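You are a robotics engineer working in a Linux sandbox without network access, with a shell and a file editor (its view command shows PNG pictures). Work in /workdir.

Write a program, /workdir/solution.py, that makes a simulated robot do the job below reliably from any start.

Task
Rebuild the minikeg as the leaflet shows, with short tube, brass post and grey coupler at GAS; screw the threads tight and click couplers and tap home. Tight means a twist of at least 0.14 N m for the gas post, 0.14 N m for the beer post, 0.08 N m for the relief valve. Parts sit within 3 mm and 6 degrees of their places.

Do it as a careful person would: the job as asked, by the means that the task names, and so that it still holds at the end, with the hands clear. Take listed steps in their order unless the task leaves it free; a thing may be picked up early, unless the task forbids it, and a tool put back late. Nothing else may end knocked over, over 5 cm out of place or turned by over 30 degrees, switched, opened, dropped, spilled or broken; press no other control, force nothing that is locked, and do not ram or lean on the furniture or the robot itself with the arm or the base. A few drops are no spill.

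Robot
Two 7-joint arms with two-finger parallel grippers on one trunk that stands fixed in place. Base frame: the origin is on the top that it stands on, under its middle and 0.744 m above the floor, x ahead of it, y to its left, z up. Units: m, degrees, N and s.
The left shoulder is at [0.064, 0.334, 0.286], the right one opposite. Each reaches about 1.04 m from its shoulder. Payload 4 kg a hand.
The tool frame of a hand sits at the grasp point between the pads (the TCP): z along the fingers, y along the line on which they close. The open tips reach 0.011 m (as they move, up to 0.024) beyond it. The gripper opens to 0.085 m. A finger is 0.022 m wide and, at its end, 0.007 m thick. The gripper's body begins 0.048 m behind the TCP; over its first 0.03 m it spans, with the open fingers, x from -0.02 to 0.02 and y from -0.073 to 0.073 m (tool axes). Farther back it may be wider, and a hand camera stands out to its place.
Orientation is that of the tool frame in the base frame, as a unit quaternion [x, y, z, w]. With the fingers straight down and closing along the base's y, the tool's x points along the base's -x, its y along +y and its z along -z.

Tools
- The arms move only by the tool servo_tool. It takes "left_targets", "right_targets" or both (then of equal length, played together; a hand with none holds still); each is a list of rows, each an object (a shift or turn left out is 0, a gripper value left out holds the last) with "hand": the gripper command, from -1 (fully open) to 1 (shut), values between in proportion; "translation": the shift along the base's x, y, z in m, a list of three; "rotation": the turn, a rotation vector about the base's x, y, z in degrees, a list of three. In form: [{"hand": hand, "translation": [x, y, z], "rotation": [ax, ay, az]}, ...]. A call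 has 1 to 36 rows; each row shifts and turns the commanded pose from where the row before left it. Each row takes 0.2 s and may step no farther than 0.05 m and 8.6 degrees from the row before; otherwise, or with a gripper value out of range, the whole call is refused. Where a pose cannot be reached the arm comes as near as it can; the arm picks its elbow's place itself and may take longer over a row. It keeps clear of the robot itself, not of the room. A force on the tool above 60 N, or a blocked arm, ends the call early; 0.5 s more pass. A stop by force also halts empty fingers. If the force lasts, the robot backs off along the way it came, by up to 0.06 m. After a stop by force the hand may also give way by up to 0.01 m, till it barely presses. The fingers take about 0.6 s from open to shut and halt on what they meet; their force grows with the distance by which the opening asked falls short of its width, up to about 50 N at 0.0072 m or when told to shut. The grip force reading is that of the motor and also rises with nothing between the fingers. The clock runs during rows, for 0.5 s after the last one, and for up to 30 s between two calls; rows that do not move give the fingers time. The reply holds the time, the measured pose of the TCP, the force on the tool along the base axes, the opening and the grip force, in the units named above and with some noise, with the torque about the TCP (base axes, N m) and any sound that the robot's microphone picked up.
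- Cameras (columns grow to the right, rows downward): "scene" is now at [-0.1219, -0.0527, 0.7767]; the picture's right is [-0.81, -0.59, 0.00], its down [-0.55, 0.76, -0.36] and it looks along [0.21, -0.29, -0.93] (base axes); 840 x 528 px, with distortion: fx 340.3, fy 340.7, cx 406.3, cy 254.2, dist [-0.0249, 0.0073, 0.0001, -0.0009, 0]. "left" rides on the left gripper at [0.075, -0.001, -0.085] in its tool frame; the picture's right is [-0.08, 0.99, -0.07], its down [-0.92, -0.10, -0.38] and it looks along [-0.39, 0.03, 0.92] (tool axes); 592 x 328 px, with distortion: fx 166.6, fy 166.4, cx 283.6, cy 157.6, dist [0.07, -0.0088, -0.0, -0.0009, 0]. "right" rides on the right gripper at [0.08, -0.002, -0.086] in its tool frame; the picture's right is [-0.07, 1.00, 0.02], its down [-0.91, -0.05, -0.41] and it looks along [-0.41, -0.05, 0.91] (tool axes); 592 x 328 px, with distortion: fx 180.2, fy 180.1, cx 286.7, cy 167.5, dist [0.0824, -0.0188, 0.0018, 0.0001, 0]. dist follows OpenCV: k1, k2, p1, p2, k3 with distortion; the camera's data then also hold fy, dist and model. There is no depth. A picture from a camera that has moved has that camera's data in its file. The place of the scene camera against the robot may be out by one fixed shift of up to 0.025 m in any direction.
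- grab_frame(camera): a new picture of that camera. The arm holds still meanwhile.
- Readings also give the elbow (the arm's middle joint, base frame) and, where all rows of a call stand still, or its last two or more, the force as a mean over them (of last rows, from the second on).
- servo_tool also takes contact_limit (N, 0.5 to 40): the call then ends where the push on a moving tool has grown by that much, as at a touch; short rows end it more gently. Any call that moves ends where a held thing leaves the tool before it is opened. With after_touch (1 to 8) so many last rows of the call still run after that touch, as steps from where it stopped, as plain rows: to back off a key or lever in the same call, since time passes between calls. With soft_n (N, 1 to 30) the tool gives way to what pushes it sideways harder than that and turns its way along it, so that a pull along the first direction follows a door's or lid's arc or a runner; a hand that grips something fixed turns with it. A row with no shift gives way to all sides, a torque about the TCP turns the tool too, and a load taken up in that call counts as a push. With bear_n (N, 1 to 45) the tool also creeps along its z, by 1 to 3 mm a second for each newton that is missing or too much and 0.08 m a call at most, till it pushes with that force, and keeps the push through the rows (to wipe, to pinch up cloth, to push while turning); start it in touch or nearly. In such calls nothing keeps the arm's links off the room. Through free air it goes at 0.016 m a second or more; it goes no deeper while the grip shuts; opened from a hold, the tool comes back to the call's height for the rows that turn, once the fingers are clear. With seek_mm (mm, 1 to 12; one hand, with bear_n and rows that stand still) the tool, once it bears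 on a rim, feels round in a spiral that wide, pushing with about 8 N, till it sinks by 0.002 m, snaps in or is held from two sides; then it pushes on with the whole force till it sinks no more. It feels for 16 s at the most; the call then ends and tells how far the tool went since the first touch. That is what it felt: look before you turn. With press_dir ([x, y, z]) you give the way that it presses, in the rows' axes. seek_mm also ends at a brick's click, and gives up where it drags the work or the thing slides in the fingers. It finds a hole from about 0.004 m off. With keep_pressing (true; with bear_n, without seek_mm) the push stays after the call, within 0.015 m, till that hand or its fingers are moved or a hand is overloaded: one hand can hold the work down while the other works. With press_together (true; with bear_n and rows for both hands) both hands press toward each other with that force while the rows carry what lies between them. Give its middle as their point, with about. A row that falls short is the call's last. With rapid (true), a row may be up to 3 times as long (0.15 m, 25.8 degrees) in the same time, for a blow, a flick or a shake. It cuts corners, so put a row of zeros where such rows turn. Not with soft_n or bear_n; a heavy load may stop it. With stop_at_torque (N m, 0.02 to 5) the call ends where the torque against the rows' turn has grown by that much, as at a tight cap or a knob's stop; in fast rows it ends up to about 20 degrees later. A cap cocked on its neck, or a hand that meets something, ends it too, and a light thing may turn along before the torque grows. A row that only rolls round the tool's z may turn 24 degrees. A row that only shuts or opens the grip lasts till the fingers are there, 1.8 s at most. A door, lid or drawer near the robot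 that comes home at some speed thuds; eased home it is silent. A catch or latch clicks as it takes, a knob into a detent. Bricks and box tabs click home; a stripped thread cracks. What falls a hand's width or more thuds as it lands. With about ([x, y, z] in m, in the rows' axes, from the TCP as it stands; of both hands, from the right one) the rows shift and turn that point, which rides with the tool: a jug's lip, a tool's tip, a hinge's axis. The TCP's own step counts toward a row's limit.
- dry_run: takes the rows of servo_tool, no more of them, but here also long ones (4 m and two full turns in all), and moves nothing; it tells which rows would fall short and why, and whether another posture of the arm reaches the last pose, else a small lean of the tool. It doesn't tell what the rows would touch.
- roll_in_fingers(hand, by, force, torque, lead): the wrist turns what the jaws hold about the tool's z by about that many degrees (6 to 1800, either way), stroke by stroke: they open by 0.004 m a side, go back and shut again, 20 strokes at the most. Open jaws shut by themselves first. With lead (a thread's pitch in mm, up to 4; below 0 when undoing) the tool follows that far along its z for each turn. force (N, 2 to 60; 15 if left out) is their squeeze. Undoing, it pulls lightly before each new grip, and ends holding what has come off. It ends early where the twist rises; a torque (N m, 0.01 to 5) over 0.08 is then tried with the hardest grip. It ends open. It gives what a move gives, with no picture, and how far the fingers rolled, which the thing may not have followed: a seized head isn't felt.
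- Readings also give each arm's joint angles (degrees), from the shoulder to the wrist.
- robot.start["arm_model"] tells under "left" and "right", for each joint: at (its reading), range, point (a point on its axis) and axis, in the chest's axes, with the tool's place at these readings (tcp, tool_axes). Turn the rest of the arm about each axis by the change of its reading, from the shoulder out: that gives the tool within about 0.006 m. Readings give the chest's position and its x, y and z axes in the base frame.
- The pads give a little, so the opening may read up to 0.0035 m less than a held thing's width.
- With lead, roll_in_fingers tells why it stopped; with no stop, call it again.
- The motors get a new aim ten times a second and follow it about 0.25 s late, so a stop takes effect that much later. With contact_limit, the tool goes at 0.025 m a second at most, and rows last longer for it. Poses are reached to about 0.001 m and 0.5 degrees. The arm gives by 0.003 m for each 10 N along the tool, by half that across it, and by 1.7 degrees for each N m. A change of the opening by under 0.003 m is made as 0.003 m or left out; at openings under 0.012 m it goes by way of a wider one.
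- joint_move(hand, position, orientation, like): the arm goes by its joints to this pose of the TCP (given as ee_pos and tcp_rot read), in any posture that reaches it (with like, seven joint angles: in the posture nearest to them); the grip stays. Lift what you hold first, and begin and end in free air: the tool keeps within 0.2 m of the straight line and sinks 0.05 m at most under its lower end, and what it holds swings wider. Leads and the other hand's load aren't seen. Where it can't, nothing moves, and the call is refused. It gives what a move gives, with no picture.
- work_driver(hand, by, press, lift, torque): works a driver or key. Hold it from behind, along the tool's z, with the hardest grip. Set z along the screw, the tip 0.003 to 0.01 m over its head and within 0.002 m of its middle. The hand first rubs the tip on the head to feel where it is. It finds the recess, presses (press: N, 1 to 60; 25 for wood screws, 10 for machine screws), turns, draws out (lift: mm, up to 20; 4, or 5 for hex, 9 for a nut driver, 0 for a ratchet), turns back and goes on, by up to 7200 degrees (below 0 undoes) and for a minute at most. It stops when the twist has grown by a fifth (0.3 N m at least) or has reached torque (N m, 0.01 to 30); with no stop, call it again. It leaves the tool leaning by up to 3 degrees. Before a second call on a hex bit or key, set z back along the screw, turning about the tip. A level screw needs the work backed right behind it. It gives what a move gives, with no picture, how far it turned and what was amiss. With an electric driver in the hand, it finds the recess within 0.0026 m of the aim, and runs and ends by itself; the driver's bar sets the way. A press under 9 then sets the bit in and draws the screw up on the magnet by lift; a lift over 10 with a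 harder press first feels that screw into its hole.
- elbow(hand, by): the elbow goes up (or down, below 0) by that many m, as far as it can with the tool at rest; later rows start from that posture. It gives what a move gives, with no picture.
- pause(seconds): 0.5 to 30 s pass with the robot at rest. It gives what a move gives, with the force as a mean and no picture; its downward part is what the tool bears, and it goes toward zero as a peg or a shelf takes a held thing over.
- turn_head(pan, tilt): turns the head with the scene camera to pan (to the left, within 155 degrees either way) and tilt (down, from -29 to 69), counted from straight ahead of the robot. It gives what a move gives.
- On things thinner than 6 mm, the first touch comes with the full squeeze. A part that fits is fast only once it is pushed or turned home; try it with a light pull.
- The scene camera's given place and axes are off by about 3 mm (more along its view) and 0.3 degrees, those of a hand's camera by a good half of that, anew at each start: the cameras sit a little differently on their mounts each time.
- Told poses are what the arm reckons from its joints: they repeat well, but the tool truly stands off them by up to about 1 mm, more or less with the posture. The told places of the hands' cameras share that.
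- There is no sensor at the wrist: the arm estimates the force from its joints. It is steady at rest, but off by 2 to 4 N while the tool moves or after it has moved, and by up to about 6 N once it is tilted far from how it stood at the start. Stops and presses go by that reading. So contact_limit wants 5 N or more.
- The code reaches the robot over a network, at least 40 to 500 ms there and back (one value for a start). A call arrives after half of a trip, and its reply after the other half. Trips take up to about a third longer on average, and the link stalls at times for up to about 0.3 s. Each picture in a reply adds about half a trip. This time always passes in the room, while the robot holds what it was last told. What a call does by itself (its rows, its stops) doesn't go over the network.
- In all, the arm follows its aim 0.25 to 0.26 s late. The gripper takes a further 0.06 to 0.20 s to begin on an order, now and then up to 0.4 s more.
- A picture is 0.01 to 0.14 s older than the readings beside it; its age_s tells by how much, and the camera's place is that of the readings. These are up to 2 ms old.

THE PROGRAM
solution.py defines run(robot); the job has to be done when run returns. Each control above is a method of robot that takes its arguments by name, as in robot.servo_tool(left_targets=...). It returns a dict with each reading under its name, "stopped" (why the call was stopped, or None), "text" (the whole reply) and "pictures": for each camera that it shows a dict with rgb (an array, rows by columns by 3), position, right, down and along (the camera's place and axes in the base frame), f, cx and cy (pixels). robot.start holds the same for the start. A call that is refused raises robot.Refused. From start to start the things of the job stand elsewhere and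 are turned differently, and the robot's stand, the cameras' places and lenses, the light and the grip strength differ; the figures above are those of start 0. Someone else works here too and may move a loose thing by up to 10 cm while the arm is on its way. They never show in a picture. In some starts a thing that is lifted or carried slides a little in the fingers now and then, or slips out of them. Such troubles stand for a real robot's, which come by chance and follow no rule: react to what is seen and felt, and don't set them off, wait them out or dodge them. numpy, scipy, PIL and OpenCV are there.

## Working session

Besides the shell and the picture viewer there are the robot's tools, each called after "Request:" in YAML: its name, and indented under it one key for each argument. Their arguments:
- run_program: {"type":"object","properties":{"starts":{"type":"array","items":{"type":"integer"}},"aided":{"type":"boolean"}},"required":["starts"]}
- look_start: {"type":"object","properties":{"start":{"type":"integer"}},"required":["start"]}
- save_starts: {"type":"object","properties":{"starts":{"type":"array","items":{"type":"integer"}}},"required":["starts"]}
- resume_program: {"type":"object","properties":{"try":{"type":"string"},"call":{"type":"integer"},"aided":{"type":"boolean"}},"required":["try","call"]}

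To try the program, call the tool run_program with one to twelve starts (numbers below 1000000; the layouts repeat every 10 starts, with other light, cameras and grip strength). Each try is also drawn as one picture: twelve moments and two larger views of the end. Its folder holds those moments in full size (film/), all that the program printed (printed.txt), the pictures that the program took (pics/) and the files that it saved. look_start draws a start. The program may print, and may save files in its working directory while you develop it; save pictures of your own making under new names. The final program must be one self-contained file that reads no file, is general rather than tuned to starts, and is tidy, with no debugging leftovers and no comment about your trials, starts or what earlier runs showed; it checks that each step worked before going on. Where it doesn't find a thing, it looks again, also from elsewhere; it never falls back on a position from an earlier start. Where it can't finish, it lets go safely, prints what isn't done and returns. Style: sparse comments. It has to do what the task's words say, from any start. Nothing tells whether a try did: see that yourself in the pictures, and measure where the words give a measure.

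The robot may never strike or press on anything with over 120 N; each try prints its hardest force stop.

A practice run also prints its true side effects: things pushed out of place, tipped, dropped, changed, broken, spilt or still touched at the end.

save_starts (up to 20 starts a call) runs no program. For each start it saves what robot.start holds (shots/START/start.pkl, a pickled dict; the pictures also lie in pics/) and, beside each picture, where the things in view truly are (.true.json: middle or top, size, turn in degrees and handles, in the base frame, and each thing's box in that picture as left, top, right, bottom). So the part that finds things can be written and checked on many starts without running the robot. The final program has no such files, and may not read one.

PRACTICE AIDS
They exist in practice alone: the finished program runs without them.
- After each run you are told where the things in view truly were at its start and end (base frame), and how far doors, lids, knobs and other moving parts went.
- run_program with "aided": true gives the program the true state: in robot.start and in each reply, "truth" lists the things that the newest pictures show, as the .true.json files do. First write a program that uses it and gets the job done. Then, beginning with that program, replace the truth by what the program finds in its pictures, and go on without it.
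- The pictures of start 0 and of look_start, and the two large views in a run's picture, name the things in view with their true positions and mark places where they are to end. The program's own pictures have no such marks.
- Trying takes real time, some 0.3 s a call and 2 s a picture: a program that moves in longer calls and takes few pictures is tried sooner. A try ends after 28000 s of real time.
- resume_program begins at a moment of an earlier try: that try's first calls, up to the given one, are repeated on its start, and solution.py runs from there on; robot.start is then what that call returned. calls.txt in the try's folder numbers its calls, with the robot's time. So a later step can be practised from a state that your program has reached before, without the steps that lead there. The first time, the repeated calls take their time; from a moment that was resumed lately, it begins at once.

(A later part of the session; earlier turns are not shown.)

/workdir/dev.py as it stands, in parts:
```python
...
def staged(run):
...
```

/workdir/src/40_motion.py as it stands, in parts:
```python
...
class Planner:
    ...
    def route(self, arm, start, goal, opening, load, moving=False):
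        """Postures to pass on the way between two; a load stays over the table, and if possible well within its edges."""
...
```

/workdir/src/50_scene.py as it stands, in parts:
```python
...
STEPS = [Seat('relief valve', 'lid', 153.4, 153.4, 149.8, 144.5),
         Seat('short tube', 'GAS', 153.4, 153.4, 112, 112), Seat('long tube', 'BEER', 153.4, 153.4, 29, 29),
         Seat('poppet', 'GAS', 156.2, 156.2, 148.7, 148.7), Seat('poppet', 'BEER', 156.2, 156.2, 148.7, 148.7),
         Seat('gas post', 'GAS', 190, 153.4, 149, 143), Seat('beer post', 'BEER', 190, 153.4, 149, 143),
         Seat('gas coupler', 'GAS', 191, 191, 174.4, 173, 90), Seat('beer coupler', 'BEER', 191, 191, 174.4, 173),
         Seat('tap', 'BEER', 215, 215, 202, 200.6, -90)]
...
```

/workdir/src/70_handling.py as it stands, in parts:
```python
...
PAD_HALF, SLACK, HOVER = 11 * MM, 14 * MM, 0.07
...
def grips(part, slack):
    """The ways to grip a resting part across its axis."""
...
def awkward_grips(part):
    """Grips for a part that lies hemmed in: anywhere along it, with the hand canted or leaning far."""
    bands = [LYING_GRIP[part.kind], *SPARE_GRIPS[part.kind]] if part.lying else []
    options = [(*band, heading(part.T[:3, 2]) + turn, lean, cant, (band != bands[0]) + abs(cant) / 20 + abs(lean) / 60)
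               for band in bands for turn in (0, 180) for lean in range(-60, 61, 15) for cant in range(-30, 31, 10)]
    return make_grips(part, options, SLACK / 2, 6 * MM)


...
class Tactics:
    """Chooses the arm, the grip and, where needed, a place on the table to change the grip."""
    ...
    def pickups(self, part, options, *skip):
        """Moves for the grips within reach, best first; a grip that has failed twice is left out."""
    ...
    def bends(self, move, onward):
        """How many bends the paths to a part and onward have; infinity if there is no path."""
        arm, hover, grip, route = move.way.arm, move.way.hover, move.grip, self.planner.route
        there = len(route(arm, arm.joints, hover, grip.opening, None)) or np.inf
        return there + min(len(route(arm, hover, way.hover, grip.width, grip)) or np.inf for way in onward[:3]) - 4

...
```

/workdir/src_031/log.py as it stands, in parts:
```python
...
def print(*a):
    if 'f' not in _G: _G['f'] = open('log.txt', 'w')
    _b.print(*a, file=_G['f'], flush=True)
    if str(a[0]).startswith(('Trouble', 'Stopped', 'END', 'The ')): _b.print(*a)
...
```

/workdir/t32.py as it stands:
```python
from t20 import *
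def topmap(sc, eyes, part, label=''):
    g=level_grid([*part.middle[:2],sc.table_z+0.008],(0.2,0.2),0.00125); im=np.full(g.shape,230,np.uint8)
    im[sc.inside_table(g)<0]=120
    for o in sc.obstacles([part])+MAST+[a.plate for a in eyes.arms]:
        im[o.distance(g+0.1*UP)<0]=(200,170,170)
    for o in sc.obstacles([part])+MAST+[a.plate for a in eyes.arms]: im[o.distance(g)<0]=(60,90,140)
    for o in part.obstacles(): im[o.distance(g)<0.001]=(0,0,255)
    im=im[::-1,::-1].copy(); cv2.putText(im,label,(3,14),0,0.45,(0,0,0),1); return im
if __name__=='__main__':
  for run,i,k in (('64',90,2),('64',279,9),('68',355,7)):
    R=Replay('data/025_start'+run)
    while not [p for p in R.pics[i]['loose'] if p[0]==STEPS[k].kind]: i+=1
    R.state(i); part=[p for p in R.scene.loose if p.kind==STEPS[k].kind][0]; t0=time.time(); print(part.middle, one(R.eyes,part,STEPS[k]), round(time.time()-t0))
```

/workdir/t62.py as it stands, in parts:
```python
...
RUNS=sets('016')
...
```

```bash
cd /workdir; export OMP_NUM_THREADS=1; (timeout 550 python3 t20.py 0 > o0.txt 2>&1 & timeout 550 python3 t20.py 1 > o1.txt 2>&1; wait); cat o0.txt o1.txt | cut -c1-330
```

```text
30 relief: r110 r60 l0/120 | shortt: r0 | longtu: l0 | poppet: r0 | poppet: l0 | gaspos: r60 r0/120 | beerpo: r120 r60 r0/120 | gascou: r53 r0 Pr5,r7,r9 | beerco: r124 r64 r0 | tap: l0 Pl0,l2,l1 363 29
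32 relief: r70 r60 r0/120 | shortt: r0 | longtu: r0 | poppet: r0 | poppet: r0 | gaspos: r110 r60 r0/120 | beerpo: l60 l0/120 | gascou: r53 r0 Pr5,r7,r6 | beerco: r54 r0 | tap: r0 Pr0,r2,r4 272 26
34 relief: r60 r0/120 | shortt: r60 | longtu: r0 | poppet: r0 | poppet: r0 | gaspos: r50 r0/120 | beerpo: r50 r0/120 | gascou: r53 r0 Pr0,r2,r1 | beerco: r74 r54 r0 | tap: r0 Pr0,r2,r1 270 25
36 relief: r90 r60 r0/120 | shortt: r0 | longtu: r0 | poppet: r0 | poppet: r0 | gaspos: r50 r0/120 | beerpo: l60 l0/120 | gascou: r114 r53 r0 Pr5,r7,r9 | beerco: r54 r0 | tap: r0 Pr0,r2,r4 264 31
38 relief: r60 r0/120 | shortt: r0 | longtu: r0 | poppet: r0 | poppet: r0 | gaspos: r50 r0/120 | beerpo: r50 r0/120 | gascou: r63 r0 Pr0,r2,r1 | beerco: l54 r0 | tap: r0 Pr0,r2,r1 272 22
31 relief: r50 r0/120 | shortt: r0 | longtu: r0 | poppet: r0 | poppet: r0 | gaspos: r110 l50 l0/120 | beerpo: r110 l60 r0/120 | gascou: r53 r0 Pr0,r2,r1 | beerco: r54 r0 | tap: r0 Pr5,r6,r7 299 26
33 relief: Sr8v r90 r50 r0/120 | shortt: r15 | longtu: l0 | poppet: r80 | poppet: l15 | gaspos: l45! r0/120 | beerpo: l70 r50 l0/120 | gascou: r104 l53 l0 Pl0,l2,l1 | beerco: l54 l0 | tap: r0 Pr5,r6,r7 431 39
35 relief: l90 l60 l0/120 | shortt: r0 | longtu: r0 | poppet: r0 | poppet: r0 | gaspos: r60 l0/120 | beerpo: r50 r0/120 | gascou: r54 r0 Pr5,r7,r9 | beerco: r54 r0 | tap: r0 Pr5,r6,r8 280 22
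37 relief: r90! r60 r0/120 | shortt: r0 | longtu: r0 | poppet: r0 | poppet: r0 | gaspos: l60 r0/120 | beerpo: r100 r60 r0/120 | gascou: r63 r0 Pr0,r2,r1 | beerco: r54 r0 | tap: r0 Pr0,r1,r2 267 30
39 relief: r60 r0/120 | shortt: r0 | longtu: r0 | poppet: r0 | poppet: r0 | gaspos: r60 r0/120 | beerpo: r50 l0/120 | gascou: r53 r0 Pr5,r7,r6 | beerco: r124 r54 r0 | tap: r0 Pr0,r2,r4 249 23
```

```bash
cd /workdir && grep -h "^  pick" data/031_start103/log.txt | cut -c1-150 | head -8; cat > t65.py <<'EOF'
from t62 import *
r,e=staged(RUNS[3]); sc=e.scene; T=Tactics(e.planner); part=[p for p in sc.loose if p.kind=='relief valve'][0]; seat=STEPS[0]
print(part.middle)
for opts in (grips(part,SLACK),grips(part,SLACK/2),awkward_grips(part)):
    moves=T.pickups(part,opts); print(len(moves))
    for scheme in (T.to_seat,T.to_stand,T.to_lie) if moves else ():
        for m,on in scheme(part,moves,seat)[:6]:
            a=m.way.arm; print(scheme.__name__,a.name,round(m.grip.slant),len(e.planner.route(a,a.joints,m.way.hover,m.grip.opening,None)),T.bends(m,on))
cv2.imwrite('v/m33.png',cv2.resize(topmap(sc,e,part),None,fx=1.5,fy=1.5))
EOF
OMP_NUM_THREADS=1 python3 t65.py; grep -h "examine -> relief" data/031_start103/log.txt | head -2
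```

```text
  pick t=596 n=255 pic=66 relief valve right slant 60 open 34 q [ 60.  49.   0. 100. -36.  50. -38.]
  pick t=672 n=290 pic=70 relief valve right slant 0 open 34 q [  0.  31.   0. 132.  -0.  17. -37.]
  pick t=846 n=337 pic=75 short tube right slant 15 open 30 q [ 74.  55.   0.  67. -17.  61. -72.]
  pick t=877 n=364 pic=80 long tube left slant 0 open 30 q [76. 60.  0. 37.  0. 83. 46.]
  pick t=931 n=398 pic=86 poppet left slant 15 open 20 q [ 76.  60.   0.  53.   3.  53. -12.]
  pick t=958 n=421 pic=91 poppet right slant 70 open 26 q [91. 52.  0. 85. 28. 46. 73.]
  pick t=981 n=431 pic=93 poppet right slant 70 open 26 q [91. 52.  0. 85. 28. 46. 73.]
  pick t=1022 n=459 pic=98 gas post right slant 30 open 22 q [ 57.  64.   0.  93. -50.  74. 159.]
[0.19 0.09 0.01]
0
0
0
    examine -> relief valve [188.5  86.    9.7] tilt 90 share 0.64 ev 118 
      examine -> relief valve [134.  101.9   9. ] tilt 90 share 0.61 ev 165 
```

View /workdir/v/m33.png

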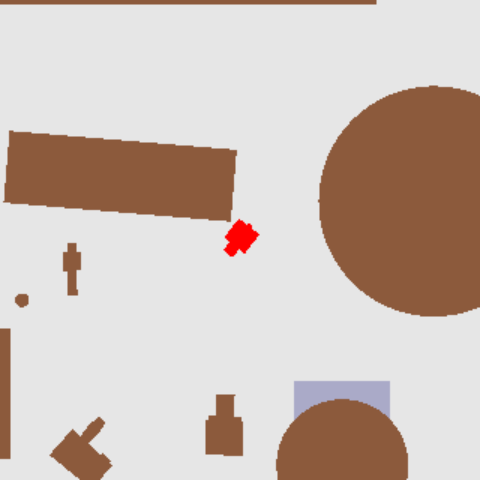

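```bash
cd /workdir && ./mk.sh src/log.py && rm -rf src_038 && cp -r src src_038; df -h /workdir | tail -1; ls runs | tail -3
```

```text
2490 solution.py
/dev/vda        252G   12G   70G  15% /
035_start103
036_start103
037_start103
```

Request:
run_program:
  starts: [108,109,110,112,113,114]

```text
start 108: the program ran to its end; ended at 1549 s after 779 calls; force stops 0; side effects: none; picture: runs/038_start108/film.png
truly, at the start (base frame, m): party minikeg middle [0.29, -0.29, 0.075], turned -22.0 degrees; short dip tube middle [0.194, -0.517, 0.019], turned 28.0 degrees; poppet middle [0.336, -0.583, 0.018], turned 178.0 degrees; long dip tube middle [0.226, -0.065, 0.065], turned -52.0 degrees; poppet middle [0.223, -0.003, 0.051], turned 152.0 degrees; gas post middle [0.465, -0.489, 0.01], turned -64.0 degrees; gas coupler middle [0.392, -0.602, 0.01], turned 79.0 degrees; beer post middle [0.373, -0.003, 0.01], turned -40.0 degrees; beer coupler middle [0.354, 0.113, 0.013], turned -35.0 degrees; relief valve middle [0.465, -0.605, 0.007], turned -47.0 degrees; keg tap middle [0.239, 0.06, 0.059], turned 94.0 degrees; low oak block middle [0.26, -0.588, 0.007], turned 85.0 degrees; high oak block middle [0.223, -0.003, 0.017], turned 94.0 degrees; leaflet middle [0.05, -0.617, 0.13], turned 94.0 degrees
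truly, at the end (base frame, m): party minikeg middle [0.29, -0.29, 0.075], turned -22.0 degrees; gas post middle [0.237, -0.268, 0.165], turned 86.0 degrees; gas coupler middle [0.24, -0.259, 0.192], turned -21.0 degrees; beer post middle [0.344, -0.312, 0.165], turned -34.0 degrees; beer coupler middle [0.344, -0.312, 0.192], turned -64.0 degrees; relief valve middle [0.278, -0.32, 0.157], turned -104.0 degrees; keg tap middle [0.336, -0.331, 0.234], turned -22.0 degrees; leaflet middle [0.05, -0.617, 0.13], turned 94.0 degrees; low oak block middle [0.26, -0.588, 0.007], turned 85.0 degrees
Trouble with the beer post: it has slipped out of the hand
Trouble with the gas coupler: it has slipped out of the hand
Trouble with the beer coupler: it has slipped out of the hand
END t=1549 calls 779 pics 147 cpu 145 rss 473

start 109: the program ran to its end; ended at 1635 s after 742 calls; force stops 0; side effects: none; picture: runs/038_start109/film.png
truly, at the start (base frame, m): party minikeg middle [0.299, -0.28, 0.073], turned 57.0 degrees; long dip tube middle [0.223, -0.04, 0.063], turned 2.0 degrees; poppet middle [0.199, 0.016, 0.049], turned 169.0 degrees; gas post middle [0.38, 0.026, 0.008], turned 52.0 degrees; gas coupler middle [0.463, -0.592, 0.008], turned -171.0 degrees; beer post middle [0.422, -0.066, 0.008], turned -23.0 degrees; beer coupler middle [0.407, -0.475, 0.011], turned -131.0 degrees; relief valve middle [0.481, -0.478, 0.005], turned -171.0 degrees; keg tap middle [0.192, 0.081, 0.057], turned 113.0 degrees; low oak block middle [0.307, -0.525, 0.025], turned 79.0 degrees; high oak block middle [0.199, 0.016, 0.015], turned 113.0 degrees
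truly, at the end (base frame, m): party minikeg middle [0.3, -0.282, 0.073], turned 56.0 degrees; poppet middle [0.331, -0.233, 0.165], turned 11.0 degrees; poppet middle [0.268, -0.33, 0.165], turned 159.0 degrees; gas post middle [0.268, -0.33, 0.163], turned -88.0 degrees; gas coupler middle [0.26, -0.324, 0.19], turned 55.0 degrees; beer post middle [0.332, -0.233, 0.163], turned 62.0 degrees; beer coupler middle [0.332, -0.233, 0.19], turned -165.0 degrees; relief valve middle [0.326, -0.299, 0.155], turned -83.0 degrees; keg tap middle [0.348, -0.244, 0.232], turned 56.0 degrees; leaflet middle [0.053, -0.655, 0.128], turned 94.0 degrees; low oak block middle [0.307, -0.525, 0.025], turned 79.0 degrees
Trouble with the beer coupler: it has slipped out of the hand
END t=1634 calls 742 pics 136 cpu 149 rss 488

start 110: the program ran to its end; ended at 2004 s after 982 calls; force stops 0; side effects: none; picture: runs/038_start110/film.png
truly, at the start (base frame, m): party minikeg middle [0.229, -0.302, 0.074], turned 93.0 degrees; short dip tube middle [0.399, -0.039, 0.018], turned 142.0 degrees; poppet middle [0.22, -0.729, 0.017], turned -68.0 degrees; long dip tube middle [0.104, -0.127, 0.064], turned 119.0 degrees; poppet middle [0.143, -0.079, 0.05], turned -162.0 degrees; gas post middle [0.285, -0.021, 0.009], turned 136.0 degrees; gas coupler middle [0.333, -0.595, 0.009], turned -132.0 degrees; beer post middle [0.362, -0.512, 0.009], turned 157.0 degrees; beer coupler middle [0.286, -0.472, 0.012], turned 132.0 degrees; relief valve middle [0.359, -0.386, 0.006], turned -67.0 degrees; keg tap middle [0.198, -0.043, 0.058], turned 51.0 degrees; low oak block middle [0.177, -0.631, 0.006], turned 54.0 degrees; high oak block middle [0.143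, -0.079, 0.016], turned 51.0 degrees
truly, at the end (base frame, m): party minikeg middle [0.23, -0.302, 0.074], turned 93.0 degrees; short dip tube middle [0.233, -0.359, 0.13], turned 71.0 degrees; poppet middle [0.227, -0.243, 0.166], turned -61.0 degrees; long dip tube middle [0.227, -0.244, 0.089], turned 129.0 degrees; poppet middle [0.233, -0.359, 0.166], turned 55.0 degrees; gas post middle [0.233, -0.36, 0.163], turned -7.0 degrees; gas coupler middle [0.223, -0.36, 0.19], turned 92.0 degrees; beer post middle [0.227, -0.244, 0.163], turned -67.0 degrees; beer coupler middle [0.227, -0.244, 0.19], turned -118.0 degrees; relief valve middle [0.262, -0.3, 0.156], turned 60.0 degrees; keg tap middle [0.247, -0.242, 0.233], turned 94.0 degrees; low oak block middle [0.177, -0.631, 0.006], turned 54.0 degrees; leaflet middle [-0.113, -0.64, 0.129], turned 85.0 degrees
Trouble with the beer post: it has slipped out of the hand
Trouble with the beer post: it has slipped out of the hand
Trouble with the beer post: it has slipped out of the hand
Trouble with the beer coupler: it has slipped out of the hand
END t=2004 calls 982 pics 188 cpu 194 rss 469

start 112: the program ran to its end; ended at 2040 s after 839 calls; force stops 0; side effects: none; picture: runs/038_start112/film.png
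truly, at the start (base frame, m): party minikeg middle [0.292, -0.299, 0.073], turned 107.0 degrees; short dip tube middle [0.278, -0.547, 0.018], turned -153.0 degrees; poppet middle [0.222, -0.738, 0.016], turned -128.0 degrees; long dip tube middle [0.192, -0.117, 0.063], turned 99.0 degrees; poppet middle [0.162, -0.062, 0.049], turned -154.0 degrees; gas post middle [0.308, -0.474, 0.009], turned 142.0 degrees; gas coupler middle [0.354, -0.558, 0.008], turned -134.0 degrees; beer post middle [0.311, -0.028, 0.009], turned -65.0 degrees; beer coupler middle [0.303, 0.054, 0.011], turned 33.0 degrees; keg tap middle [0.15, 0.002, 0.057], turned 119.0 degrees; low oak block middle [0.148, -0.623, 0.026], turned 59.0 degrees; high oak block middle [0.162, -0.062, 0.016], turned 119.0 degrees
truly, at the end (base frame, m): party minikeg middle [0.293, -0.298, 0.073], turned 107.0 degrees; gas post middle [0.31, -0.354, 0.163], turned -173.0 degrees; gas coupler middle [0.3, -0.356, 0.19], turned 106.0 degrees; beer post middle [0.276, -0.243, 0.163], turned 143.0 degrees; beer coupler middle [0.276, -0.243, 0.19], turned -111.0 degrees; relief valve middle [0.323, -0.289, 0.155], turned 88.0 degrees; keg tap middle [0.295, -0.237, 0.232], turned 108.0 degrees; low oak block middle [0.148, -0.623, 0.026], turned 59.0 degrees; leaflet middle [-0.075, -0.602, 0.128], turned 94.0 degrees
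Trouble with the beer post: it has slipped out of the hand
Trouble with the beer post: it has slipped out of the hand
END t=2039 calls 839 pics 159 cpu 162 rss 435

start 113: the program ran to its end; ended at 859 s after 460 calls; force stops 3, the hardest at 74 N; side effects: none; picture: runs/038_start113/film.png
truly, at the start (base frame, m): party minikeg middle [0.22, -0.076, 0.077], turned -103.0 degrees; short dip tube middle [0.138, 0.267, 0.021], turned -143.0 degrees; poppet middle [0.162, 0.225, 0.005], turned 93.0 degrees; long dip tube middle [0.221, -0.327, 0.067], turned -170.0 degrees; poppet middle [0.251, -0.381, 0.053], turned 23.0 degrees; gas post middle [0.034, 0.098, 0.012], turned -1.0 degrees; gas coupler middle [0.012, 0.212, 0.012], turned -31.0 degrees; beer post middle [0.007, -0.158, 0.012], turned -6.0 degrees; beer coupler middle [0.133, -0.262, 0.015], turned -6.0 degrees; relief valve middle [0.189, 0.086, 0.009], turned -126.0 degrees; keg tap middle [0.263, -0.445, 0.061], turned -61.0 degrees; leaflet middle [0.487, 0.192, 0.132], turned -90.0 degrees; high oak block middle [0.251, -0.381, 0.019], turned -61.0 degrees
truly, at the end (base frame, m): party minikeg middle [0.212, 0.18, 0.094], turned -147.0 degrees; short dip tube middle [0.138, 0.267, 0.021], turned -143.0 degrees; poppet middle [0.137, 0.255, 0.005], turned 111.0 degrees; long dip tube middle [0.221, -0.327, 0.067], turned -170.0 degrees; poppet middle [0.251, -0.381, 0.053], turned 23.0 degrees; gas post middle [0.034, 0.098, 0.012], turned -1.0 degrees; gas coupler middle [0.012, 0.212, 0.012], turned -31.0 degrees; beer post middle [0.007, -0.158, 0.012], turned -6.0 degrees; beer coupler middle [0.133, -0.262, 0.015], turned -6.0 degrees; relief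 valve middle [0.213, 0.206, 0.183], turned 155.0 degrees; keg tap middle [0.263, -0.445, 0.061], turned -61.0 degrees; high oak block middle [0.251, -0.381, 0.019], turned -61.0 degrees
Trouble with the relief valve: it has slipped out of the hand
Trouble with the relief valve: the hand does not get to its place
Stopped: stopped (right hand): the force on the tool passed its limit at 74 N (the readings are from after the stop); the commanded pose is now the measured one. Not fitted: relief valve (lid), short tube (GAS), long tube (BEER), poppet (GAS), poppet (BEER), gas post (GAS), beer post (BEER), gas coupler (GAS), beer coupler (BEER), tap (BEER)
END t=859 calls 460 pics 77 cpu 120 rss 507

start 114: the program ran to its end; ended at 1416 s after 691 calls; force stops 0; side effects: none; picture: runs/038_start114/film.png
truly, at the start (base frame, m): party minikeg middle [0.276, -0.274, 0.073], turned -146.0 degrees; short dip tube middle [0.043, -0.439, 0.018], turned 72.0 degrees; poppet middle [0.407, -0.655, 0.016], turned 46.0 degrees; long dip tube middle [0.224, -0.08, 0.063], turned -140.0 degrees; poppet middle [0.214, -0.019, 0.049], turned -127.0 degrees; gas post middle [0.334, -0.049, 0.009], turned 22.0 degrees; gas coupler middle [0.288, -0.459, 0.009], turned -175.0 degrees; beer post middle [0.403, -0.465, 0.009], turned -64.0 degrees; beer coupler middle [0.182, 0.114, 0.011], turned 117.0 degrees; relief valve middle [0.441, -0.543, 0.006], turned -101.0 degrees; keg tap middle [0.225, 0.045, 0.057], turned 99.0 degrees; low oak block middle [0.212, -0.61, 0.006], turned 147.0 degrees
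truly, at the end (base frame, m): party minikeg middle [0.275, -0.273, 0.073], turned -146.0 degrees; poppet middle [0.227, -0.305, 0.165], turned 143.0 degrees; long dip tube middle [0.227, -0.306, 0.088], turned -152.0 degrees; poppet middle [0.324, -0.241, 0.165], turned 166.0 degrees; gas post middle [0.323, -0.241, 0.163], turned 115.0 degrees; gas coupler middle [0.329, -0.249, 0.19], turned -147.0 degrees; beer post middle [0.227, -0.306, 0.163], turned 114.0 degrees; beer coupler middle [0.227, -0.306, 0.19], turned -94.0 degrees; relief valve middle [0.257, -0.247, 0.155], turned -46.0 degrees; keg tap middle [0.216, -0.289, 0.233], turned -146.0 degrees; low oak block middle [0.212, -0.61, 0.006], turned 147.0 degrees; leaflet middle [-0.03, -0.689, 0.128], turned 87.0 degrees
END t=1416 calls 691 pics 122 cpu 122 rss 456
```

```bash
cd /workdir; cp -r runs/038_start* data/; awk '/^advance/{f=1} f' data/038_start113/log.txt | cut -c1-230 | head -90
```

```text
advance t=455 n=191 pic=49 relief valve lid
      sight_keg True [ 0.1 -0.6 -0. ] [ 0.  0. -0.] 0.66 428
advance t=479 n=199 pic=50 relief valve lid
    examine t=479 n=199 pic=50 [188.6  85.1  -0.9] 0.000 promise 2.00
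      examine -> None
    examine t=513 n=214 pic=52 [128.  129.4  -0.9] 0.000 promise 2.00
      examine -> relief valve [144.2 137.4   9.2] tilt 90 share 0.59 ev 128 
  pick t=535 n=225 pic=54 relief valve right slant 90 open 34 q [  79.   43.    0.  101.    0.   36. -129.]
    confirm t=556 n=232 pic=54 
      confirm -> moved [-0.4 -1.3 -0. ] 
      sag -> 0.1
  set_down t=563 n=238 pic=56 
advance t=575 n=247 pic=56 relief valve lid
    examine t=575 n=247 pic=56 [335.5 147.1  -0.9] 0.000 promise 2.00
      examine -> relief valve [336.9 148.1   9.8] tilt 90 share 0.55 ev 126 
  pick t=600 n=259 pic=58 relief valve left slant 60 open 34 q [ 49.  47.   0. 104.  19.  56.  18.]
    confirm t=606 n=261 pic=58 
      confirm -> moved [-0.4 -0.3 -0. ] 
      sag -> -0.5
  set_down t=613 n=267 pic=60 
advance t=632 n=279 pic=60 relief valve lid
    examine t=632 n=279 pic=60 [324.9 296.6  -0.9] 0.000 promise 2.00
      examine -> relief valve [325.3 295.3  13.5] tilt 0 share 0.67 ev 139 
  pick t=643 n=284 pic=62 relief valve right slant 0 open 34 q [ 67.  66.   0.  44.   0.  69. -12.]
    confirm t=663 n=292 pic=62 
      confirm -> moved [-0.2  0.1 -0. ] 
      sag -> 0.6
      [298 servo_tool] stopped in row 4 (right hand): the held thing left the tool; the commanded pose is now the measured one
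Trouble with the relief valve: it has slipped out of the hand
recover t=670 n=298 pic=64 
  set_down t=671 n=299 pic=64 
advance t=671 n=299 pic=64 relief valve lid
    busy_sites t=691 n=309 pic=67 [325.2 295.7  -0.9] 0.16 ['relief valve']
      busy_sites -> [1.15, 0.92, 0.68, 0.61]
    examine t=691 n=309 pic=67 [323.1 294.7  -0.9] 0.000 promise 1.15
      examine -> relief valve [325.7 295.4  13.3] tilt 0 share 0.68 ev 126 
  pick t=698 n=314 pic=69 relief valve right slant 0 open 34 q [  67.   66.    0.   44.    0.   69. -103.]
    confirm t=721 n=321 pic=69 
      confirm -> moved [-0.8 -1.6  0. ] 
      sag -> 1.9
  fit t=728 n=327 pic=71 
      sag -> 2.5
      sight_keg True [-0.3 -0.1 -0. ] [0.  0.  0.1] 0.62 400
        lower True foot [ -0.3 -32.5 152.2] F [1.1 0.2 0.3] n 338
        lower True foot [  1.3 -32.8 152.1] F [-2.5  1.1  1.7] n 345
        lower True foot [  0.4 -32.8 154.5] F [0.5 0.3 1.9] n 351
        lower True foot [ -0.2 -30.8 155. ] F [-0.9 -0.1  0.1] n 357
        lower True foot [ -0.8 -32.2 154.9] F [ 0.2 -0.8  0.1] n 363
        lower True foot [  2.1 -33.1 152.2] F [ 1.8 -2.1  1.3] n 370
        lower True foot [  0.7 -30.9 155.2] F [1.7 0.9 1.6] n 375
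        lower True foot [ -0.7 -33.3 155.1] F [ 1.5 -0.2  2.6] n 380
        lower True foot [ -1.5 -31.3 155.1] F [ 1.2 -1.1  0.8] n 385
        lower True foot [  2.3 -32.2 154.3] F [ 1.2 -0.4  1.4] n 391
        lower True foot [  0.9 -34.7 152.9] F [1.8 0.  1.8] n 398
        lower True foot [ -0.4 -29.2 158. ] F [-4.   0.2 -6.3] n 403
        lower True foot [ -2.1 -32.3 156.3] F [-0.1  1.2  1.4] n 410
        lower True foot [  1.6 -32.6 155.1] F [-1.1  3.3  3.7] n 416
        lower True foot [  2.  -30.8 156.2] F [0.5 1.3 0.9] n 421
        lower True foot [  1.7 -36.9 153. ] F [-1.2 -0.5  1.2] n 429
        lower True foot [  0.5 -29.6 158. ] F [-5.7 -0.4 -4.5] n 434
        lower True foot [ -0.  -35.  159.7] F [  0.6  -0.6 -13.2] n 439
Trouble with the relief valve: the hand does not get to its place
recover t=827 n=442 pic=73 
  set_down t=828 n=443 pic=73 
      [445 joint_move] stopped (right hand): the force on the tool passed its limit at 60 N (the readings are from after the stop); the commanded pose is now the measured one
advance t=834 n=445 pic=73 relief valve lid
    examine t=834 n=445 pic=73 [240.5 184.3  18.5] 0.000 promise 1.13
      [446 joint_move] stopped (right hand): the force on the tool passed its limit at 61 N (the readings are from after the stop); the commanded pose is now the measured one
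      examine -> None
    busy_sites t=846 n=454 pic=77 [319.3 264.5  -0.9] 0.16 ['relief valve']
      busy_sites -> [0.93, 0.81, 0.55]
    examine t=846 n=454 pic=77 [293.1 228.7  -0.9] 0.000 promise 0.93
      [455 joint_move] stopped (right hand): the force on the tool passed its limit at 74 N (the readings are from after the stop); the commanded pose is now the measured one
Stopped: stopped (right hand): the force on the tool passed its limit at 74 N (the readings are from after the stop); the commanded pose is now the measured one. Not fitted: relief valve (lid), short tube (GAS), long tube (BEER), 
recover t=848 n=455 pic=77 
END t=859 calls 460 pics 77 cpu 120 rss 507
```

View /workdir/runs/038_start113/film.png

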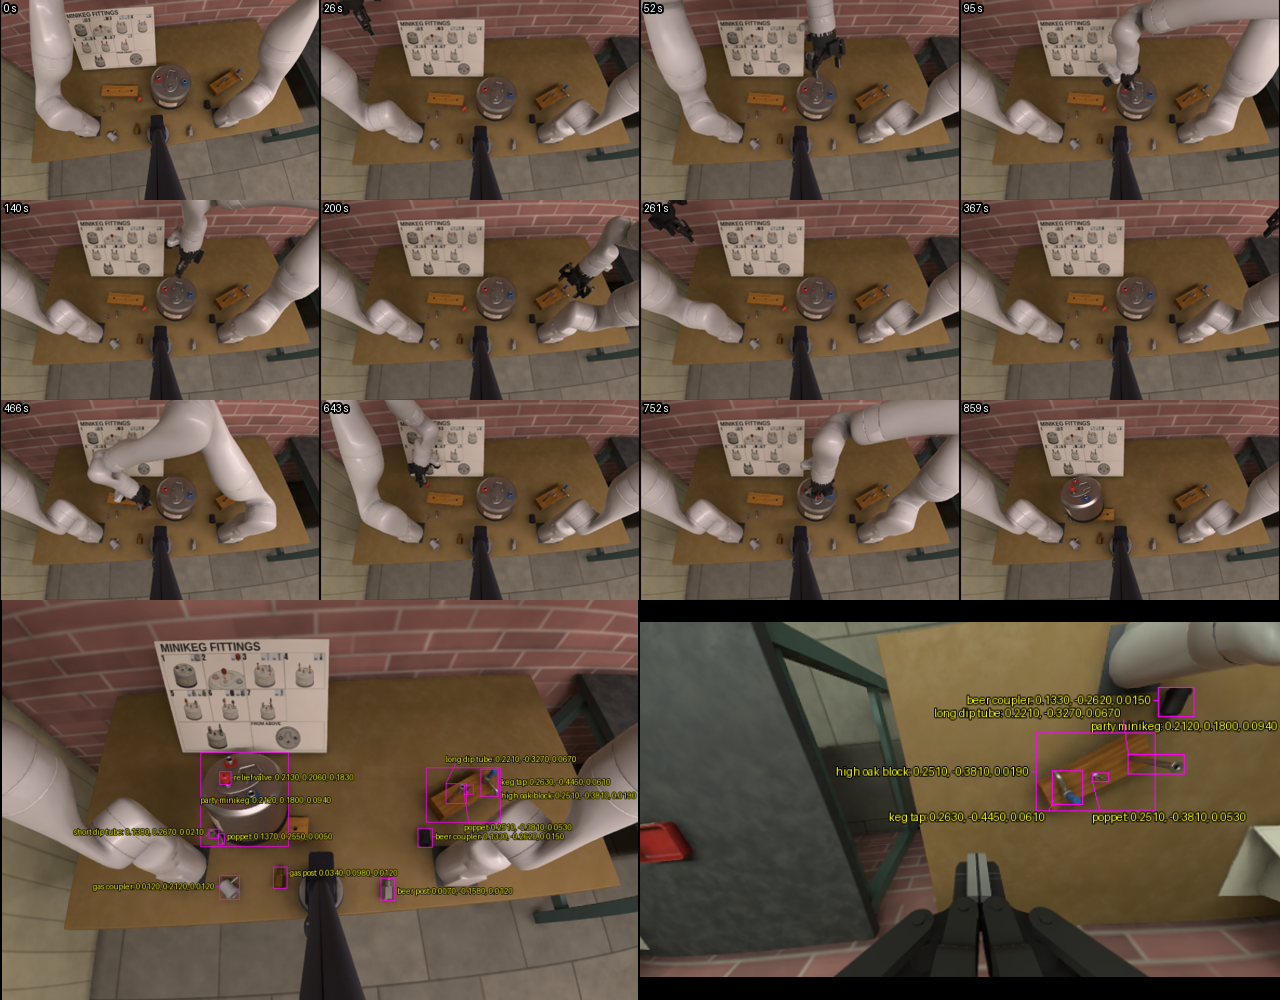

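```bash
cd /workdir && cat calls.py; python3 calls.py 038_start113 320-360 | cut -c1-200; python3 calls.py 038_start113 434-447 | cut -c1-200
```

```text
import pickle, sys, numpy as np
np.set_printoptions(precision=1, suppress=True, linewidth=220)
rec = pickle.load(open(f'data/{sys.argv[1]}/rec.pkl', 'rb'))
for n, c, a, tag, r in rec['calls']:
    if any(int(s.split('-')[0]) <= n <= int(s.split('-')[-1]) for s in sys.argv[2:]):
        h = a.get('hand') or a.get('camera') or ('left' if 'left_targets' in a else 'right'); rows = a.get(h + '_targets', [])
        if h + '_ee_pos' not in r: print(n, c); continue
        sh = sum((np.array(w.get('translation', [0, 0, 0.])) for w in rows), np.zeros(3)) * 1000
        print(n, c[:5], h[0], len(rows), sh, {k: v for k, v in a.items() if k in ('contact_limit', 'bear_n', 'by')} or '', 'hand' if rows and 'hand' in rows[0] else '', 't', r['clock'], np.array(r[h + '_ee_pos']) * 1000, 'F', np.array(r[h + '_ft_force']), 'Tq', np.array(r[h + '_ft_torque']) * 100, 'w %.1f' % (r[h + '_gripper_width'] * 1000), r.get('heard') or '', (r['stopped'] or '')[:50])
320 joint r 0 [0. 0. 0.]   t 718.8 [439.9   3.1 392.9] F [ 1.2 -0.3  0.2] Tq [ 2. 15. -9.] w 34.0  
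321 joint r 0 [0. 0. 0.]   t 721.3 [325.5 295.5 105.2] F [0.4 0.7 1.8] Tq [-13.  23. -11.] w 34.0  
322 grab_frame
323 servo r 1 [-0.8 -1.6  0. ]   t 722.3 [324.6 294.5 105.2] F [0.5 0.5 1.2] Tq [-16.  21.   4.] w 34.0  
324 servo r 12 [  0.   0. -70.] {'contact_limit': 10}  t 725.6 [324.8 293.5  34.6] F [0.3 1.6 1.9] Tq [-38.   1.   9.] w 34.0  
325 servo r 1 [0. 0. 0.]  hand t 726.8 [324.6 293.7  35.7] F [-0.1  1.9  1.7] Tq [-49.  16.  -3.] w 19.6  
326 grab_frame
327 servo r 4 [ 0.  0. 70.]   t 728.4 [324.5 293.7 105.7] F [ 1.2 -0.6 -0.4] Tq [ -4.  26. -11.] w 19.6  
328 joint r 0 [0. 0. 0.]   t 731.1 [275.3 141.1 203.8] F [2.4 1.  0.9] Tq [-22.  48.  -2.] w 19.6  
329 joint r 0 [0. 0. 0.]   t 733.7 [188.3 -69.5 219.3] F [ 1.7  1.1 -0.2] Tq [-24.  25.   7.] w 19.6  
330 grab_frame
331 grab_frame
332 servo r 2 [ -0.3  -0.2 -20. ]   t 735.3 [188.2 -70.  198.2] F [ 1.6 -0.1  0.6] Tq [-6. 23.  5.] w 19.6  
333 servo r 1 [ 0.   0.  -5.5] {'contact_limit': 10}  t 736.1 [188.3 -69.4 193. ] F [ 1.9 -0.1 -0.1] Tq [ -7.  31. -11.] w 19.6  
334 servo r 1 [ 0.  0. -2.]   t 736.9 [188.2 -69.6 190.6] F [ 1.6 -0.2 -0.3] Tq [ 1. 17.  7.] w 19.6  
335 servo r 1 [ 0.  0. -2.]   t 737.7 [188.3 -69.6 188.9] F [ 1.7  0.6 -0.3] Tq [-15.  29.  13.] w 19.6  
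336 servo r 1 [ 0.  0. -2.]   t 738.4 [188.1 -69.4 187.6] F [0.8 0.6 0.2] Tq [ 1. 24. 11.] w 19.6  
337 servo r 1 [ 0.  0. -2.]   t 739.2 [188.1 -69.4 187.6] F [ 0.4 -0.9  5.4] Tq [-1. 25. 11.] w 19.6  
338 servo r 2 [0. 0. 2.]   t 740.2 [188.1 -69.4 187.6] F [1.1 0.2 0.3] Tq [ 0. 22. 11.] w 19.6  
339 servo r 1 [0. 0. 6.]   t 741.1 [188.4 -69.2 193.7] F [ 1.9 -0.4  0.4] Tq [-4. 34.  1.] w 19.6  
340 servo r 1 [ 0.  -1.1  0. ]   t 741.9 [188.  -70.7 193.1] F [2.2 0.  1.1] Tq [-11.  27.  -5.] w 19.6  
341 servo r 1 [ 0.  0. -2.]   t 742.7 [187.8 -71.1 191.1] F [2.6 0.  1.9] Tq [-15.  38.  -8.] w 19.6  
342 servo r 1 [ 0.  0. -2.]   t 743.5 [187.9 -70.8 188.8] F [0.  1.6 0.9] Tq [-2. 32. 13.] w 19.6  
343 servo r 1 [ 0.  0. -2.]   t 744.3 [187.3 -70.9 187.5] F [-2.2  1.1  1.7] Tq [-17.  28.  -7.] w 19.6  
344 servo r 1 [ 0.  0. -2.]   t 745.1 [187.3 -70.9 187.5] F [-2.9 -0.2  6.8] Tq [-19.  29.  -8.] w 19.6  
345 servo r 2 [0.  0.  1.9]   t 746.0 [187.3 -70.9 187.5] F [-2.5  1.1  1.7] Tq [-15.  25.  -8.] w 19.6  
346 servo r 1 [0.  0.  6.1]   t 747.6 [187.2 -71.4 192.6] F [0.3 0.4 1.3] Tq [-10.  32.  14.] w 19.6  
347 servo r 1 [-1.1  1.1  0. ]   t 749.1 [187.6 -70.4 193.5] F [0.5 0.6 1.1] Tq [-17.  20.   6.] w 19.6  
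348 servo r 1 [ 0.  0. -2.]   t 749.9 [187.2 -70.4 191.4] F [0.  0.5 1.8] Tq [-17.   4.   5.] w 19.6  
349 servo r 1 [ 0.  0. -2.]   t 750.7 [187.6 -69.7 190.3] F [ 0.  -0.2  4.5] Tq [-20.   6.   2.] w 19.6  
350 servo r 1 [ 0.  0. -2.]   t 751.5 [187.5 -69.8 190.1] F [-0.2 -0.8  6.7] Tq [-24.   2.   2.] w 19.6  
351 servo r 2 [0.  0.  2.5]   t 752.4 [187.4 -70.  189.9] F [0.5 0.3 1.9] Tq [-22.   4.   1.] w 19.6  
352 servo r 1 [0.  0.  3.5]   t 753.2 [187.4 -70.  193.4] F [ 0.7  0.  -0.6] Tq [-13.   2.  -7.] w 19.6  
353 servo r 1 [2.2 0.  0. ]   t 754.0 [189.6 -69.8 193.4] F [ 0.2  0.1 -0.6] Tq [-20.   1.   0.] w 19.6  
354 servo r 1 [ 0.  0. -2.]   t 754.8 [189.5 -69.7 191.8] F [-0.6  0.  -0.5] Tq [-20. -10.   4.] w 19.6  
355 servo r 1 [ 0.  0. -2.]   t 755.5 [189.5 -69.7 190.4] F [-0.9  0.   2.3] Tq [-27.  -5.   0.] w 19.6  
356 servo r 1 [ 0.  0. -2.]   t 756.3 [189.5 -69.7 190.4] F [-1.7 -1.1  7.8] Tq [-30.  -5.  -1.] w 19.6  
357 servo r 2 [0.  0.  2.8]   t 757.3 [189.5 -69.8 190.4] F [-0.9 -0.1  0.1] Tq [-22.  -7.  -3.] w 19.6  
358 servo r 1 [0.  0.  3.2]   t 758.1 [189.4 -69.4 193.5] F [ 0.5 -0.4 -1.6] Tq [ -6.  20. -18.] w 19.6  
359 servo r 1 [-1.1  1.1  0. ]   t 758.9 [188.5 -68.6 193.3] F [ 0.1 -0.3 -1.3] Tq [-11.   2.  -7.] w 19.6  
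360 servo r 1 [ 0.  0. -2.]   t 759.6 [188.3 -68.8 191.4] F [ 0.3 -0.8 -0.6] Tq [ 4. 20. -3.] w 19.6  
434 servo r 2 [0.  0.  1.8]   t 820.8 [190.6 -70.6 193.4] F [-5.7 -0.4 -4.5] Tq [-14.  46.  -5.] w 19.6  
435 servo r 1 [0.  0.  2.3]   t 821.6 [192.2 -71.1 194.3] F [ -2.2  -0.2 -10.3] Tq [10. 43. -6.] w 19.6  
436 servo r 1 [-4.4  2.2  0. ]   t 822.4 [189.  -68.6 193.1] F [  2.7  -0.9 -13.6] Tq [15. 40. -6.] w 19.6  
437 servo r 1 [-2.8 -0.1  2.3]   t 823.2 [185.3 -69.4 194.8] F [  2.5  -0.2 -16.3] Tq [ 7. 46. 12.] w 19.6  
438 servo r 1 [ 0.   0.  -2.1] {'contact_limit': 10}  t 824.0 [185.  -69.  194.7] F [  0.   -0.6 -11.5] Tq [ 4. 65. 13.] w 19.6  
439 servo r 1 [0.  0.  1.1]   t 824.7 [185.7 -69.1 195.1] F [  0.6  -0.6 -13.2] Tq [13. 62. 14.] w 19.6  
440 servo r 1 [0.  0.  2.7]   t 825.5 [185.7 -69.4 196.1] F [  2.7  -0.4 -16.7] Tq [12. 61. 13.] w 19.6  
441 servo r 1 [4.4 0.  0. ]   t 826.3 [189.  -68.9 198.2] F [ -1.8  -0.4 -11.7] Tq [13. 40.  1.] w 19.6  
442 servo r 1 [ 1.6  0.2 -1.1]   t 827.0 [190.1 -68.8 199. ] F [-5.2 -1.3 -7.8] Tq [  8.  47. -11.] w 19.6  
443 servo r 3 [ 0.  0. 50.]   t 828.2 [191.3 -69.5 249.8] F [  2.9   0.6 -17.9] Tq [-12.  56.   5.] w 20.0  
444 joint r 0 [0. 0. 0.]   t 831.6 [278.4 138.3 224.8] F [  1.2   0.9 -17. ] Tq [-12.   9.   0.] w 20.0  
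445 joint r 0 [0. 0. 0.]   t 833.7 [319.3 264.5 193.9] F [2.6 0.7 1.6] Tq [-11.  25.   6.] w 0.0  stopped (right hand): the force on the tool passed
446 joint r 0 [0. 0. 0.]   t 836.1 [226.4 221.2 186.8] F [ 2.3 -0.6  1.3] Tq [-34.  24.  -3.] w 0.0  stopped (right hand): the force on the tool passed
447 joint r 0 [0. 0. 0.]   t 837.1 [214.  202.3 187.1] F [ 7.   9.3 15.6] Tq [-4. 32. 12.] w 0.0  
```

```bash
cd /workdir && cat t59.py; python3 t59.py 2>&1 | cut -c1-260 | tail -30
```

```text
import glob,re,collections
S=collections.defaultdict(list); F=collections.defaultdict(list)
for f in sorted(glob.glob('data/02[4-9]_*/log.txt')+glob.glob('data/03*/log.txt')):
    kind=None; L=[]
    for l in open(f):
        if m:=re.match(r'advance .* pic=\d+ (.*) \w+$',l): kind=m[1]
        if m:=re.match(r' +lower \w+ foot \[(.*?)\]',l): L.append([float(x) for x in m[1].split()])
        elif L and not l.lstrip().startswith('['):
            S[kind].append(len(L)-1); F[kind].append(L[-1][2])
            if len(L)>2: print(f[5:17],kind,len(L)-1,[x[2] for x in L][:6],L[0][:2],L[-1])
            L=[]
import numpy as np
for k in S: print(k,collections.Counter(S[k]),np.percentile(F[k],[0,5,50,95,100]).round(1))
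024_start49/ gas post 2 [154.4, 149.2, 149.2] [-57.2, 0.3] [-58.7, 0.1, 149.2]
025_start61/ beer post 20 [157.5, 157.3, 152.1, 152.1, 152.0, 157.3] [58.3, 0.4] [55.9, 1.2, 159.3]
025_start61/ beer post 3 [152.8, 153.3, 149.1, 148.5] [58.1, -0.2] [57.9, -0.7, 148.5]
027_start84/ gas post 3 [153.7, 153.9, 149.2, 149.2] [-57.7, 0.2] [-57.5, -0.8, 149.2]
031_start103 poppet 13 [156.8, 156.8, 156.8, 156.7, 156.9, 157.1] [58.5, 0.2] [56.2, -0.4, 150.5]
038_start113 relief valve 17 [152.2, 152.1, 154.5, 155.0, 154.9, 152.2] [-0.3, -32.5] [-0.0, -35.0, 159.7]
relief valve Counter({1: 43, 17: 1}) [147.5 148.6 149.9 151.3 159.7]
short tube Counter({1: 44}) [118.2 118.3 120.5 124.1 140.2]
long tube Counter({1: 41}) [36.6 37.  37.9 38.5 61.4]
poppet Counter({1: 83, 13: 1}) [147.9 148.2 148.9 149.7 151.1]
gas post Counter({1: 35, 0: 5, 2: 1, 3: 1}) [148.3 148.5 149.3 152.3 152.6]
beer post Counter({1: 40, 20: 1, 3: 1}) [147.7 148.6 148.9 150.1 159.3]
gas coupler Counter({1: 40}) [173.4 174.2 174.8 176.  184.3]
beer coupler Counter({1: 40}) [173.2 174.  174.6 175.2 175.4]
tap Counter({1: 43}) [200.4 200.5 201.3 202.4 202.7]
```

```bash
cd /workdir; cat > t66.py <<'EOF'
import glob,re,collections,numpy as np
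D=collections.defaultdict(list)
for f in sorted(glob.glob('data/02[4-9]_*/log.txt')+glob.glob('data/03*/log.txt')):
    kind=None; L=[]; sags=[]; slant=0; q=None
    for l in open(f):
        if m:=re.match(r'advance .* pic=\d+ (.*) \w+$',l): kind=m[1]; sags=[]
        if m:=re.match(r'  pick .* slant (\d+) .* q \[(.*)\]',l): slant=int(m[1]); q=[float(x) for x in m[2].split()]
        if m:=re.match(r' +sag -> (\S+)',l): sags.append(float(m[1]))
        if m:=re.match(r' +lower True foot \[(.*?)\]',l): L.append([float(x) for x in m[1].split()])
        elif L and not l.lstrip().startswith(('[','lower')):
            if slant==0 and len(sags)>1: D[kind].append((f[5:17],sags[0],sags[-1],min(x[2] for x in L),q[3]))
            L=[]
for k in ('relief valve','poppet','gas post','beer post','gas coupler','beer coupler','tap'):
    A=np.array([d[1:] for d in D[k]]); first=A[:,0].clip(0,2); slid=A[:,1]-first; raw=A[:,2]+slid*(slid>1.2); ok=np.abs(raw-np.median(raw))<8; A=A[ok]; raw=raw[ok]
    print(k,len(A),'sag1 %.1f+-%.1f sag2 %.1f+-%.1f'%(A[:,0].mean(),A[:,0].std(),A[:,1].mean(),A[:,1].std()),'foot sd %.2f raw sd %.2f raw-sag2 sd %.2f half %.2f'%(A[:,2].std(),raw.std(),(raw-A[:,1]).std(),(raw-.5*A[:,1]).std()),'corr sag2 %.2f q3 %.2f'%(np.corrcoef(raw,A[:,1])[0,1],np.corrcoef(raw,A[:,3])[0,1]))
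print(sorted([d[3],d[1],d[2],d[4],d[0][9:]] for d in D['relief valve'])[-9:]); print(sorted([d[3],d[1],d[2],d[4],d[0][9:]] for d in D['relief valve'])[:5])
EOF
python3 t66.py
```

```text
Traceback (most recent call last):
  File "/workdir/t66.py", line 11, in <module>
    if slant==0 and len(sags)>1: D[kind].append((f[5:17],sags[0],sags[-1],min(x[2] for x in L),q[3]))
                                                                                               ~^^^
TypeError: 'NoneType' object is not subscriptable
```

```bash
cd /workdir && sed -i "s/q=None/q=[0]*7/; s/r'  pick .\* slant/r' *pick .* slant/" t66.py && python3 t66.py
```

```text
relief valve 42 sag1 0.7+-0.6 sag2 0.9+-0.8 foot sd 0.66 raw sd 0.64 raw-sag2 sd 0.84 half 0.62 corr sag2 0.38 q3 -0.14
poppet 7 sag1 0.3+-1.0 sag2 0.5+-0.8 foot sd 0.19 raw sd 0.19 raw-sag2 sd 0.67 half 0.31 corr sag2 0.61 q3 0.30
gas post 37 sag1 0.4+-0.5 sag2 0.8+-1.0 foot sd 0.46 raw sd 1.09 raw-sag2 sd 0.60 half 0.71 corr sag2 0.84 q3 -0.24
beer post 42 sag1 0.4+-0.5 sag2 0.8+-1.1 foot sd 0.63 raw sd 0.98 raw-sag2 sd 0.64 half 0.61 corr sag2 0.82 q3 -0.09
gas coupler 37 sag1 0.2+-0.5 sag2 0.2+-0.6 foot sd 0.47 raw sd 0.47 raw-sag2 sd 0.63 half 0.48 corr sag2 0.24 q3 0.06
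beer coupler 31 sag1 0.6+-0.5 sag2 0.7+-0.6 foot sd 0.33 raw sd 0.45 raw-sag2 sd 0.63 half 0.44 corr sag2 0.38 q3 -0.46
tap 15 sag1 0.1+-0.4 sag2 0.4+-0.6 foot sd 0.31 raw sd 0.31 raw-sag2 sd 0.57 half 0.36 corr sag2 0.24 q3 0.17
[[150.3, 1.0, 2.0, 92.0, '67/'], [150.4, -0.1, 0.8, 98.0, '70/'], [150.4, 0.3, 1.2, 99.0, '99/'], [150.4, 0.5, 1.0, 131.0, '94/'], [150.5, 0.4, 0.2, 97.0, '98/'], [150.7, 1.2, 1.8, 90.0, '100'], [151.4, -0.1, 0.3, 0, '87/'], [151.4, 1.5, 1.6, 132.0, '103'], [152.1, 1.9, 2.5, 44.0, '113']]
[[148.3, -0.7, -0.6, 0, '88/'], [148.7, 0.6, 2.7, 104.0, '81/'], [148.9, 0.2, 1.4, 106.0, '82/'], [148.9, 0.5, 0.9, 129.0, '106'], [149.4, 0.5, 0.8, 120.0, '105']]
```

```bash
cd /workdir && cat >> t66.py <<'EOF'
print()
R=[]
for k in D:
    if 'tube' in k: continue
    A=np.array([d[1:] for d in D[k]]); slid=A[:,1]-A[:,0].clip(0,2); raw=A[:,2]+slid*(slid>1.2); ok=np.abs(raw-np.median(raw))<8
    R+=list(np.column_stack([A[:,:2],raw-np.median(A[:,2]),np.full(len(A),k=='relief valve')])[ok])
s1,s2,raw,v=np.array(R).T; v=v>0
for name,c in {'now':(lambda s:s*(s>1.2))(s2-s1.clip(0,2)),'clip1':(lambda s:s*(s>1.2))(s2-s1.clip(0,1)),'soft1':(s2-1).clip(0),'soft.7':(s2-.7).clip(0),'soft1.2':(s2-1.2).clip(0),'hard':(s2-.7)*(s2>1.7),'none':0*s2}.items():
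    e=raw-c; print(name,e.std().round(2),np.sort(e)[[0,1,2,-3,-2,-1]].round(1),'valve',np.sort(e[v])[[0,1,-2,-1]].round(1))
print(np.column_stack([s1,s2,raw,v])[s2>1.7].round(1).tolist())
EOF
python3 t66.py | tail -8
```

```text
now 0.52 [-1.6 -1.2 -1.2  2.   2.2  3.1] valve [-1.6 -1.2  1.5  2.2]
clip1 0.49 [-1.6 -1.4 -1.2  1.5  1.7  2. ] valve [-1.6 -1.4  1.5  1.5]
soft1 0.51 [-1.6 -1.4 -1.4  1.5  2.   2.1] valve [-1.6 -1.4  0.9  1.5]
soft.7 0.53 [-1.7 -1.7 -1.6  1.5  1.8  1.8] valve [-1.7 -1.7  0.6  1.5]
soft1.2 0.51 [-1.6 -1.2 -1.2  1.7  2.   2.3] valve [-1.6 -1.2  1.1  1.5]
hard 0.52 [-1.7 -1.6 -1.5  1.7  1.8  2. ] valve [-1.7 -1.6  1.5  1.5]
none 0.76 [-1.6 -1.2 -1.   3.3  3.4  4.9] valve [-1.6 -1.   1.5  2.2]
[[1.4, 1.8, 0.1, 1.0], [1.9, 2.5, 0.1, 1.0], [1.0, 2.0, 0.4, 1.0], [0.6, 2.7, 0.9, 1.0], [2.0, 2.4, 0.2, 1.0], [1.2, 1.8, 0.8, 1.0], [1.0, 1.8, 0.4, 1.0], [1.9, 2.5, 2.2, 1.0], [0.6, 3.8, 4.9, 0.0], [0.4, 3.5, 3.4, 0.0], [0.1, 2.4, 1.9, 0.0], [1.3, 2.8, 1.6, 0.0], [1.5, 2.6, 3.1, 0.0], [1.5, 5.2, 3.3, 0.0], [0.2, 3.1, 2.8, 0.0], [1.0, 3.8, 3.3, 0.0]]
```

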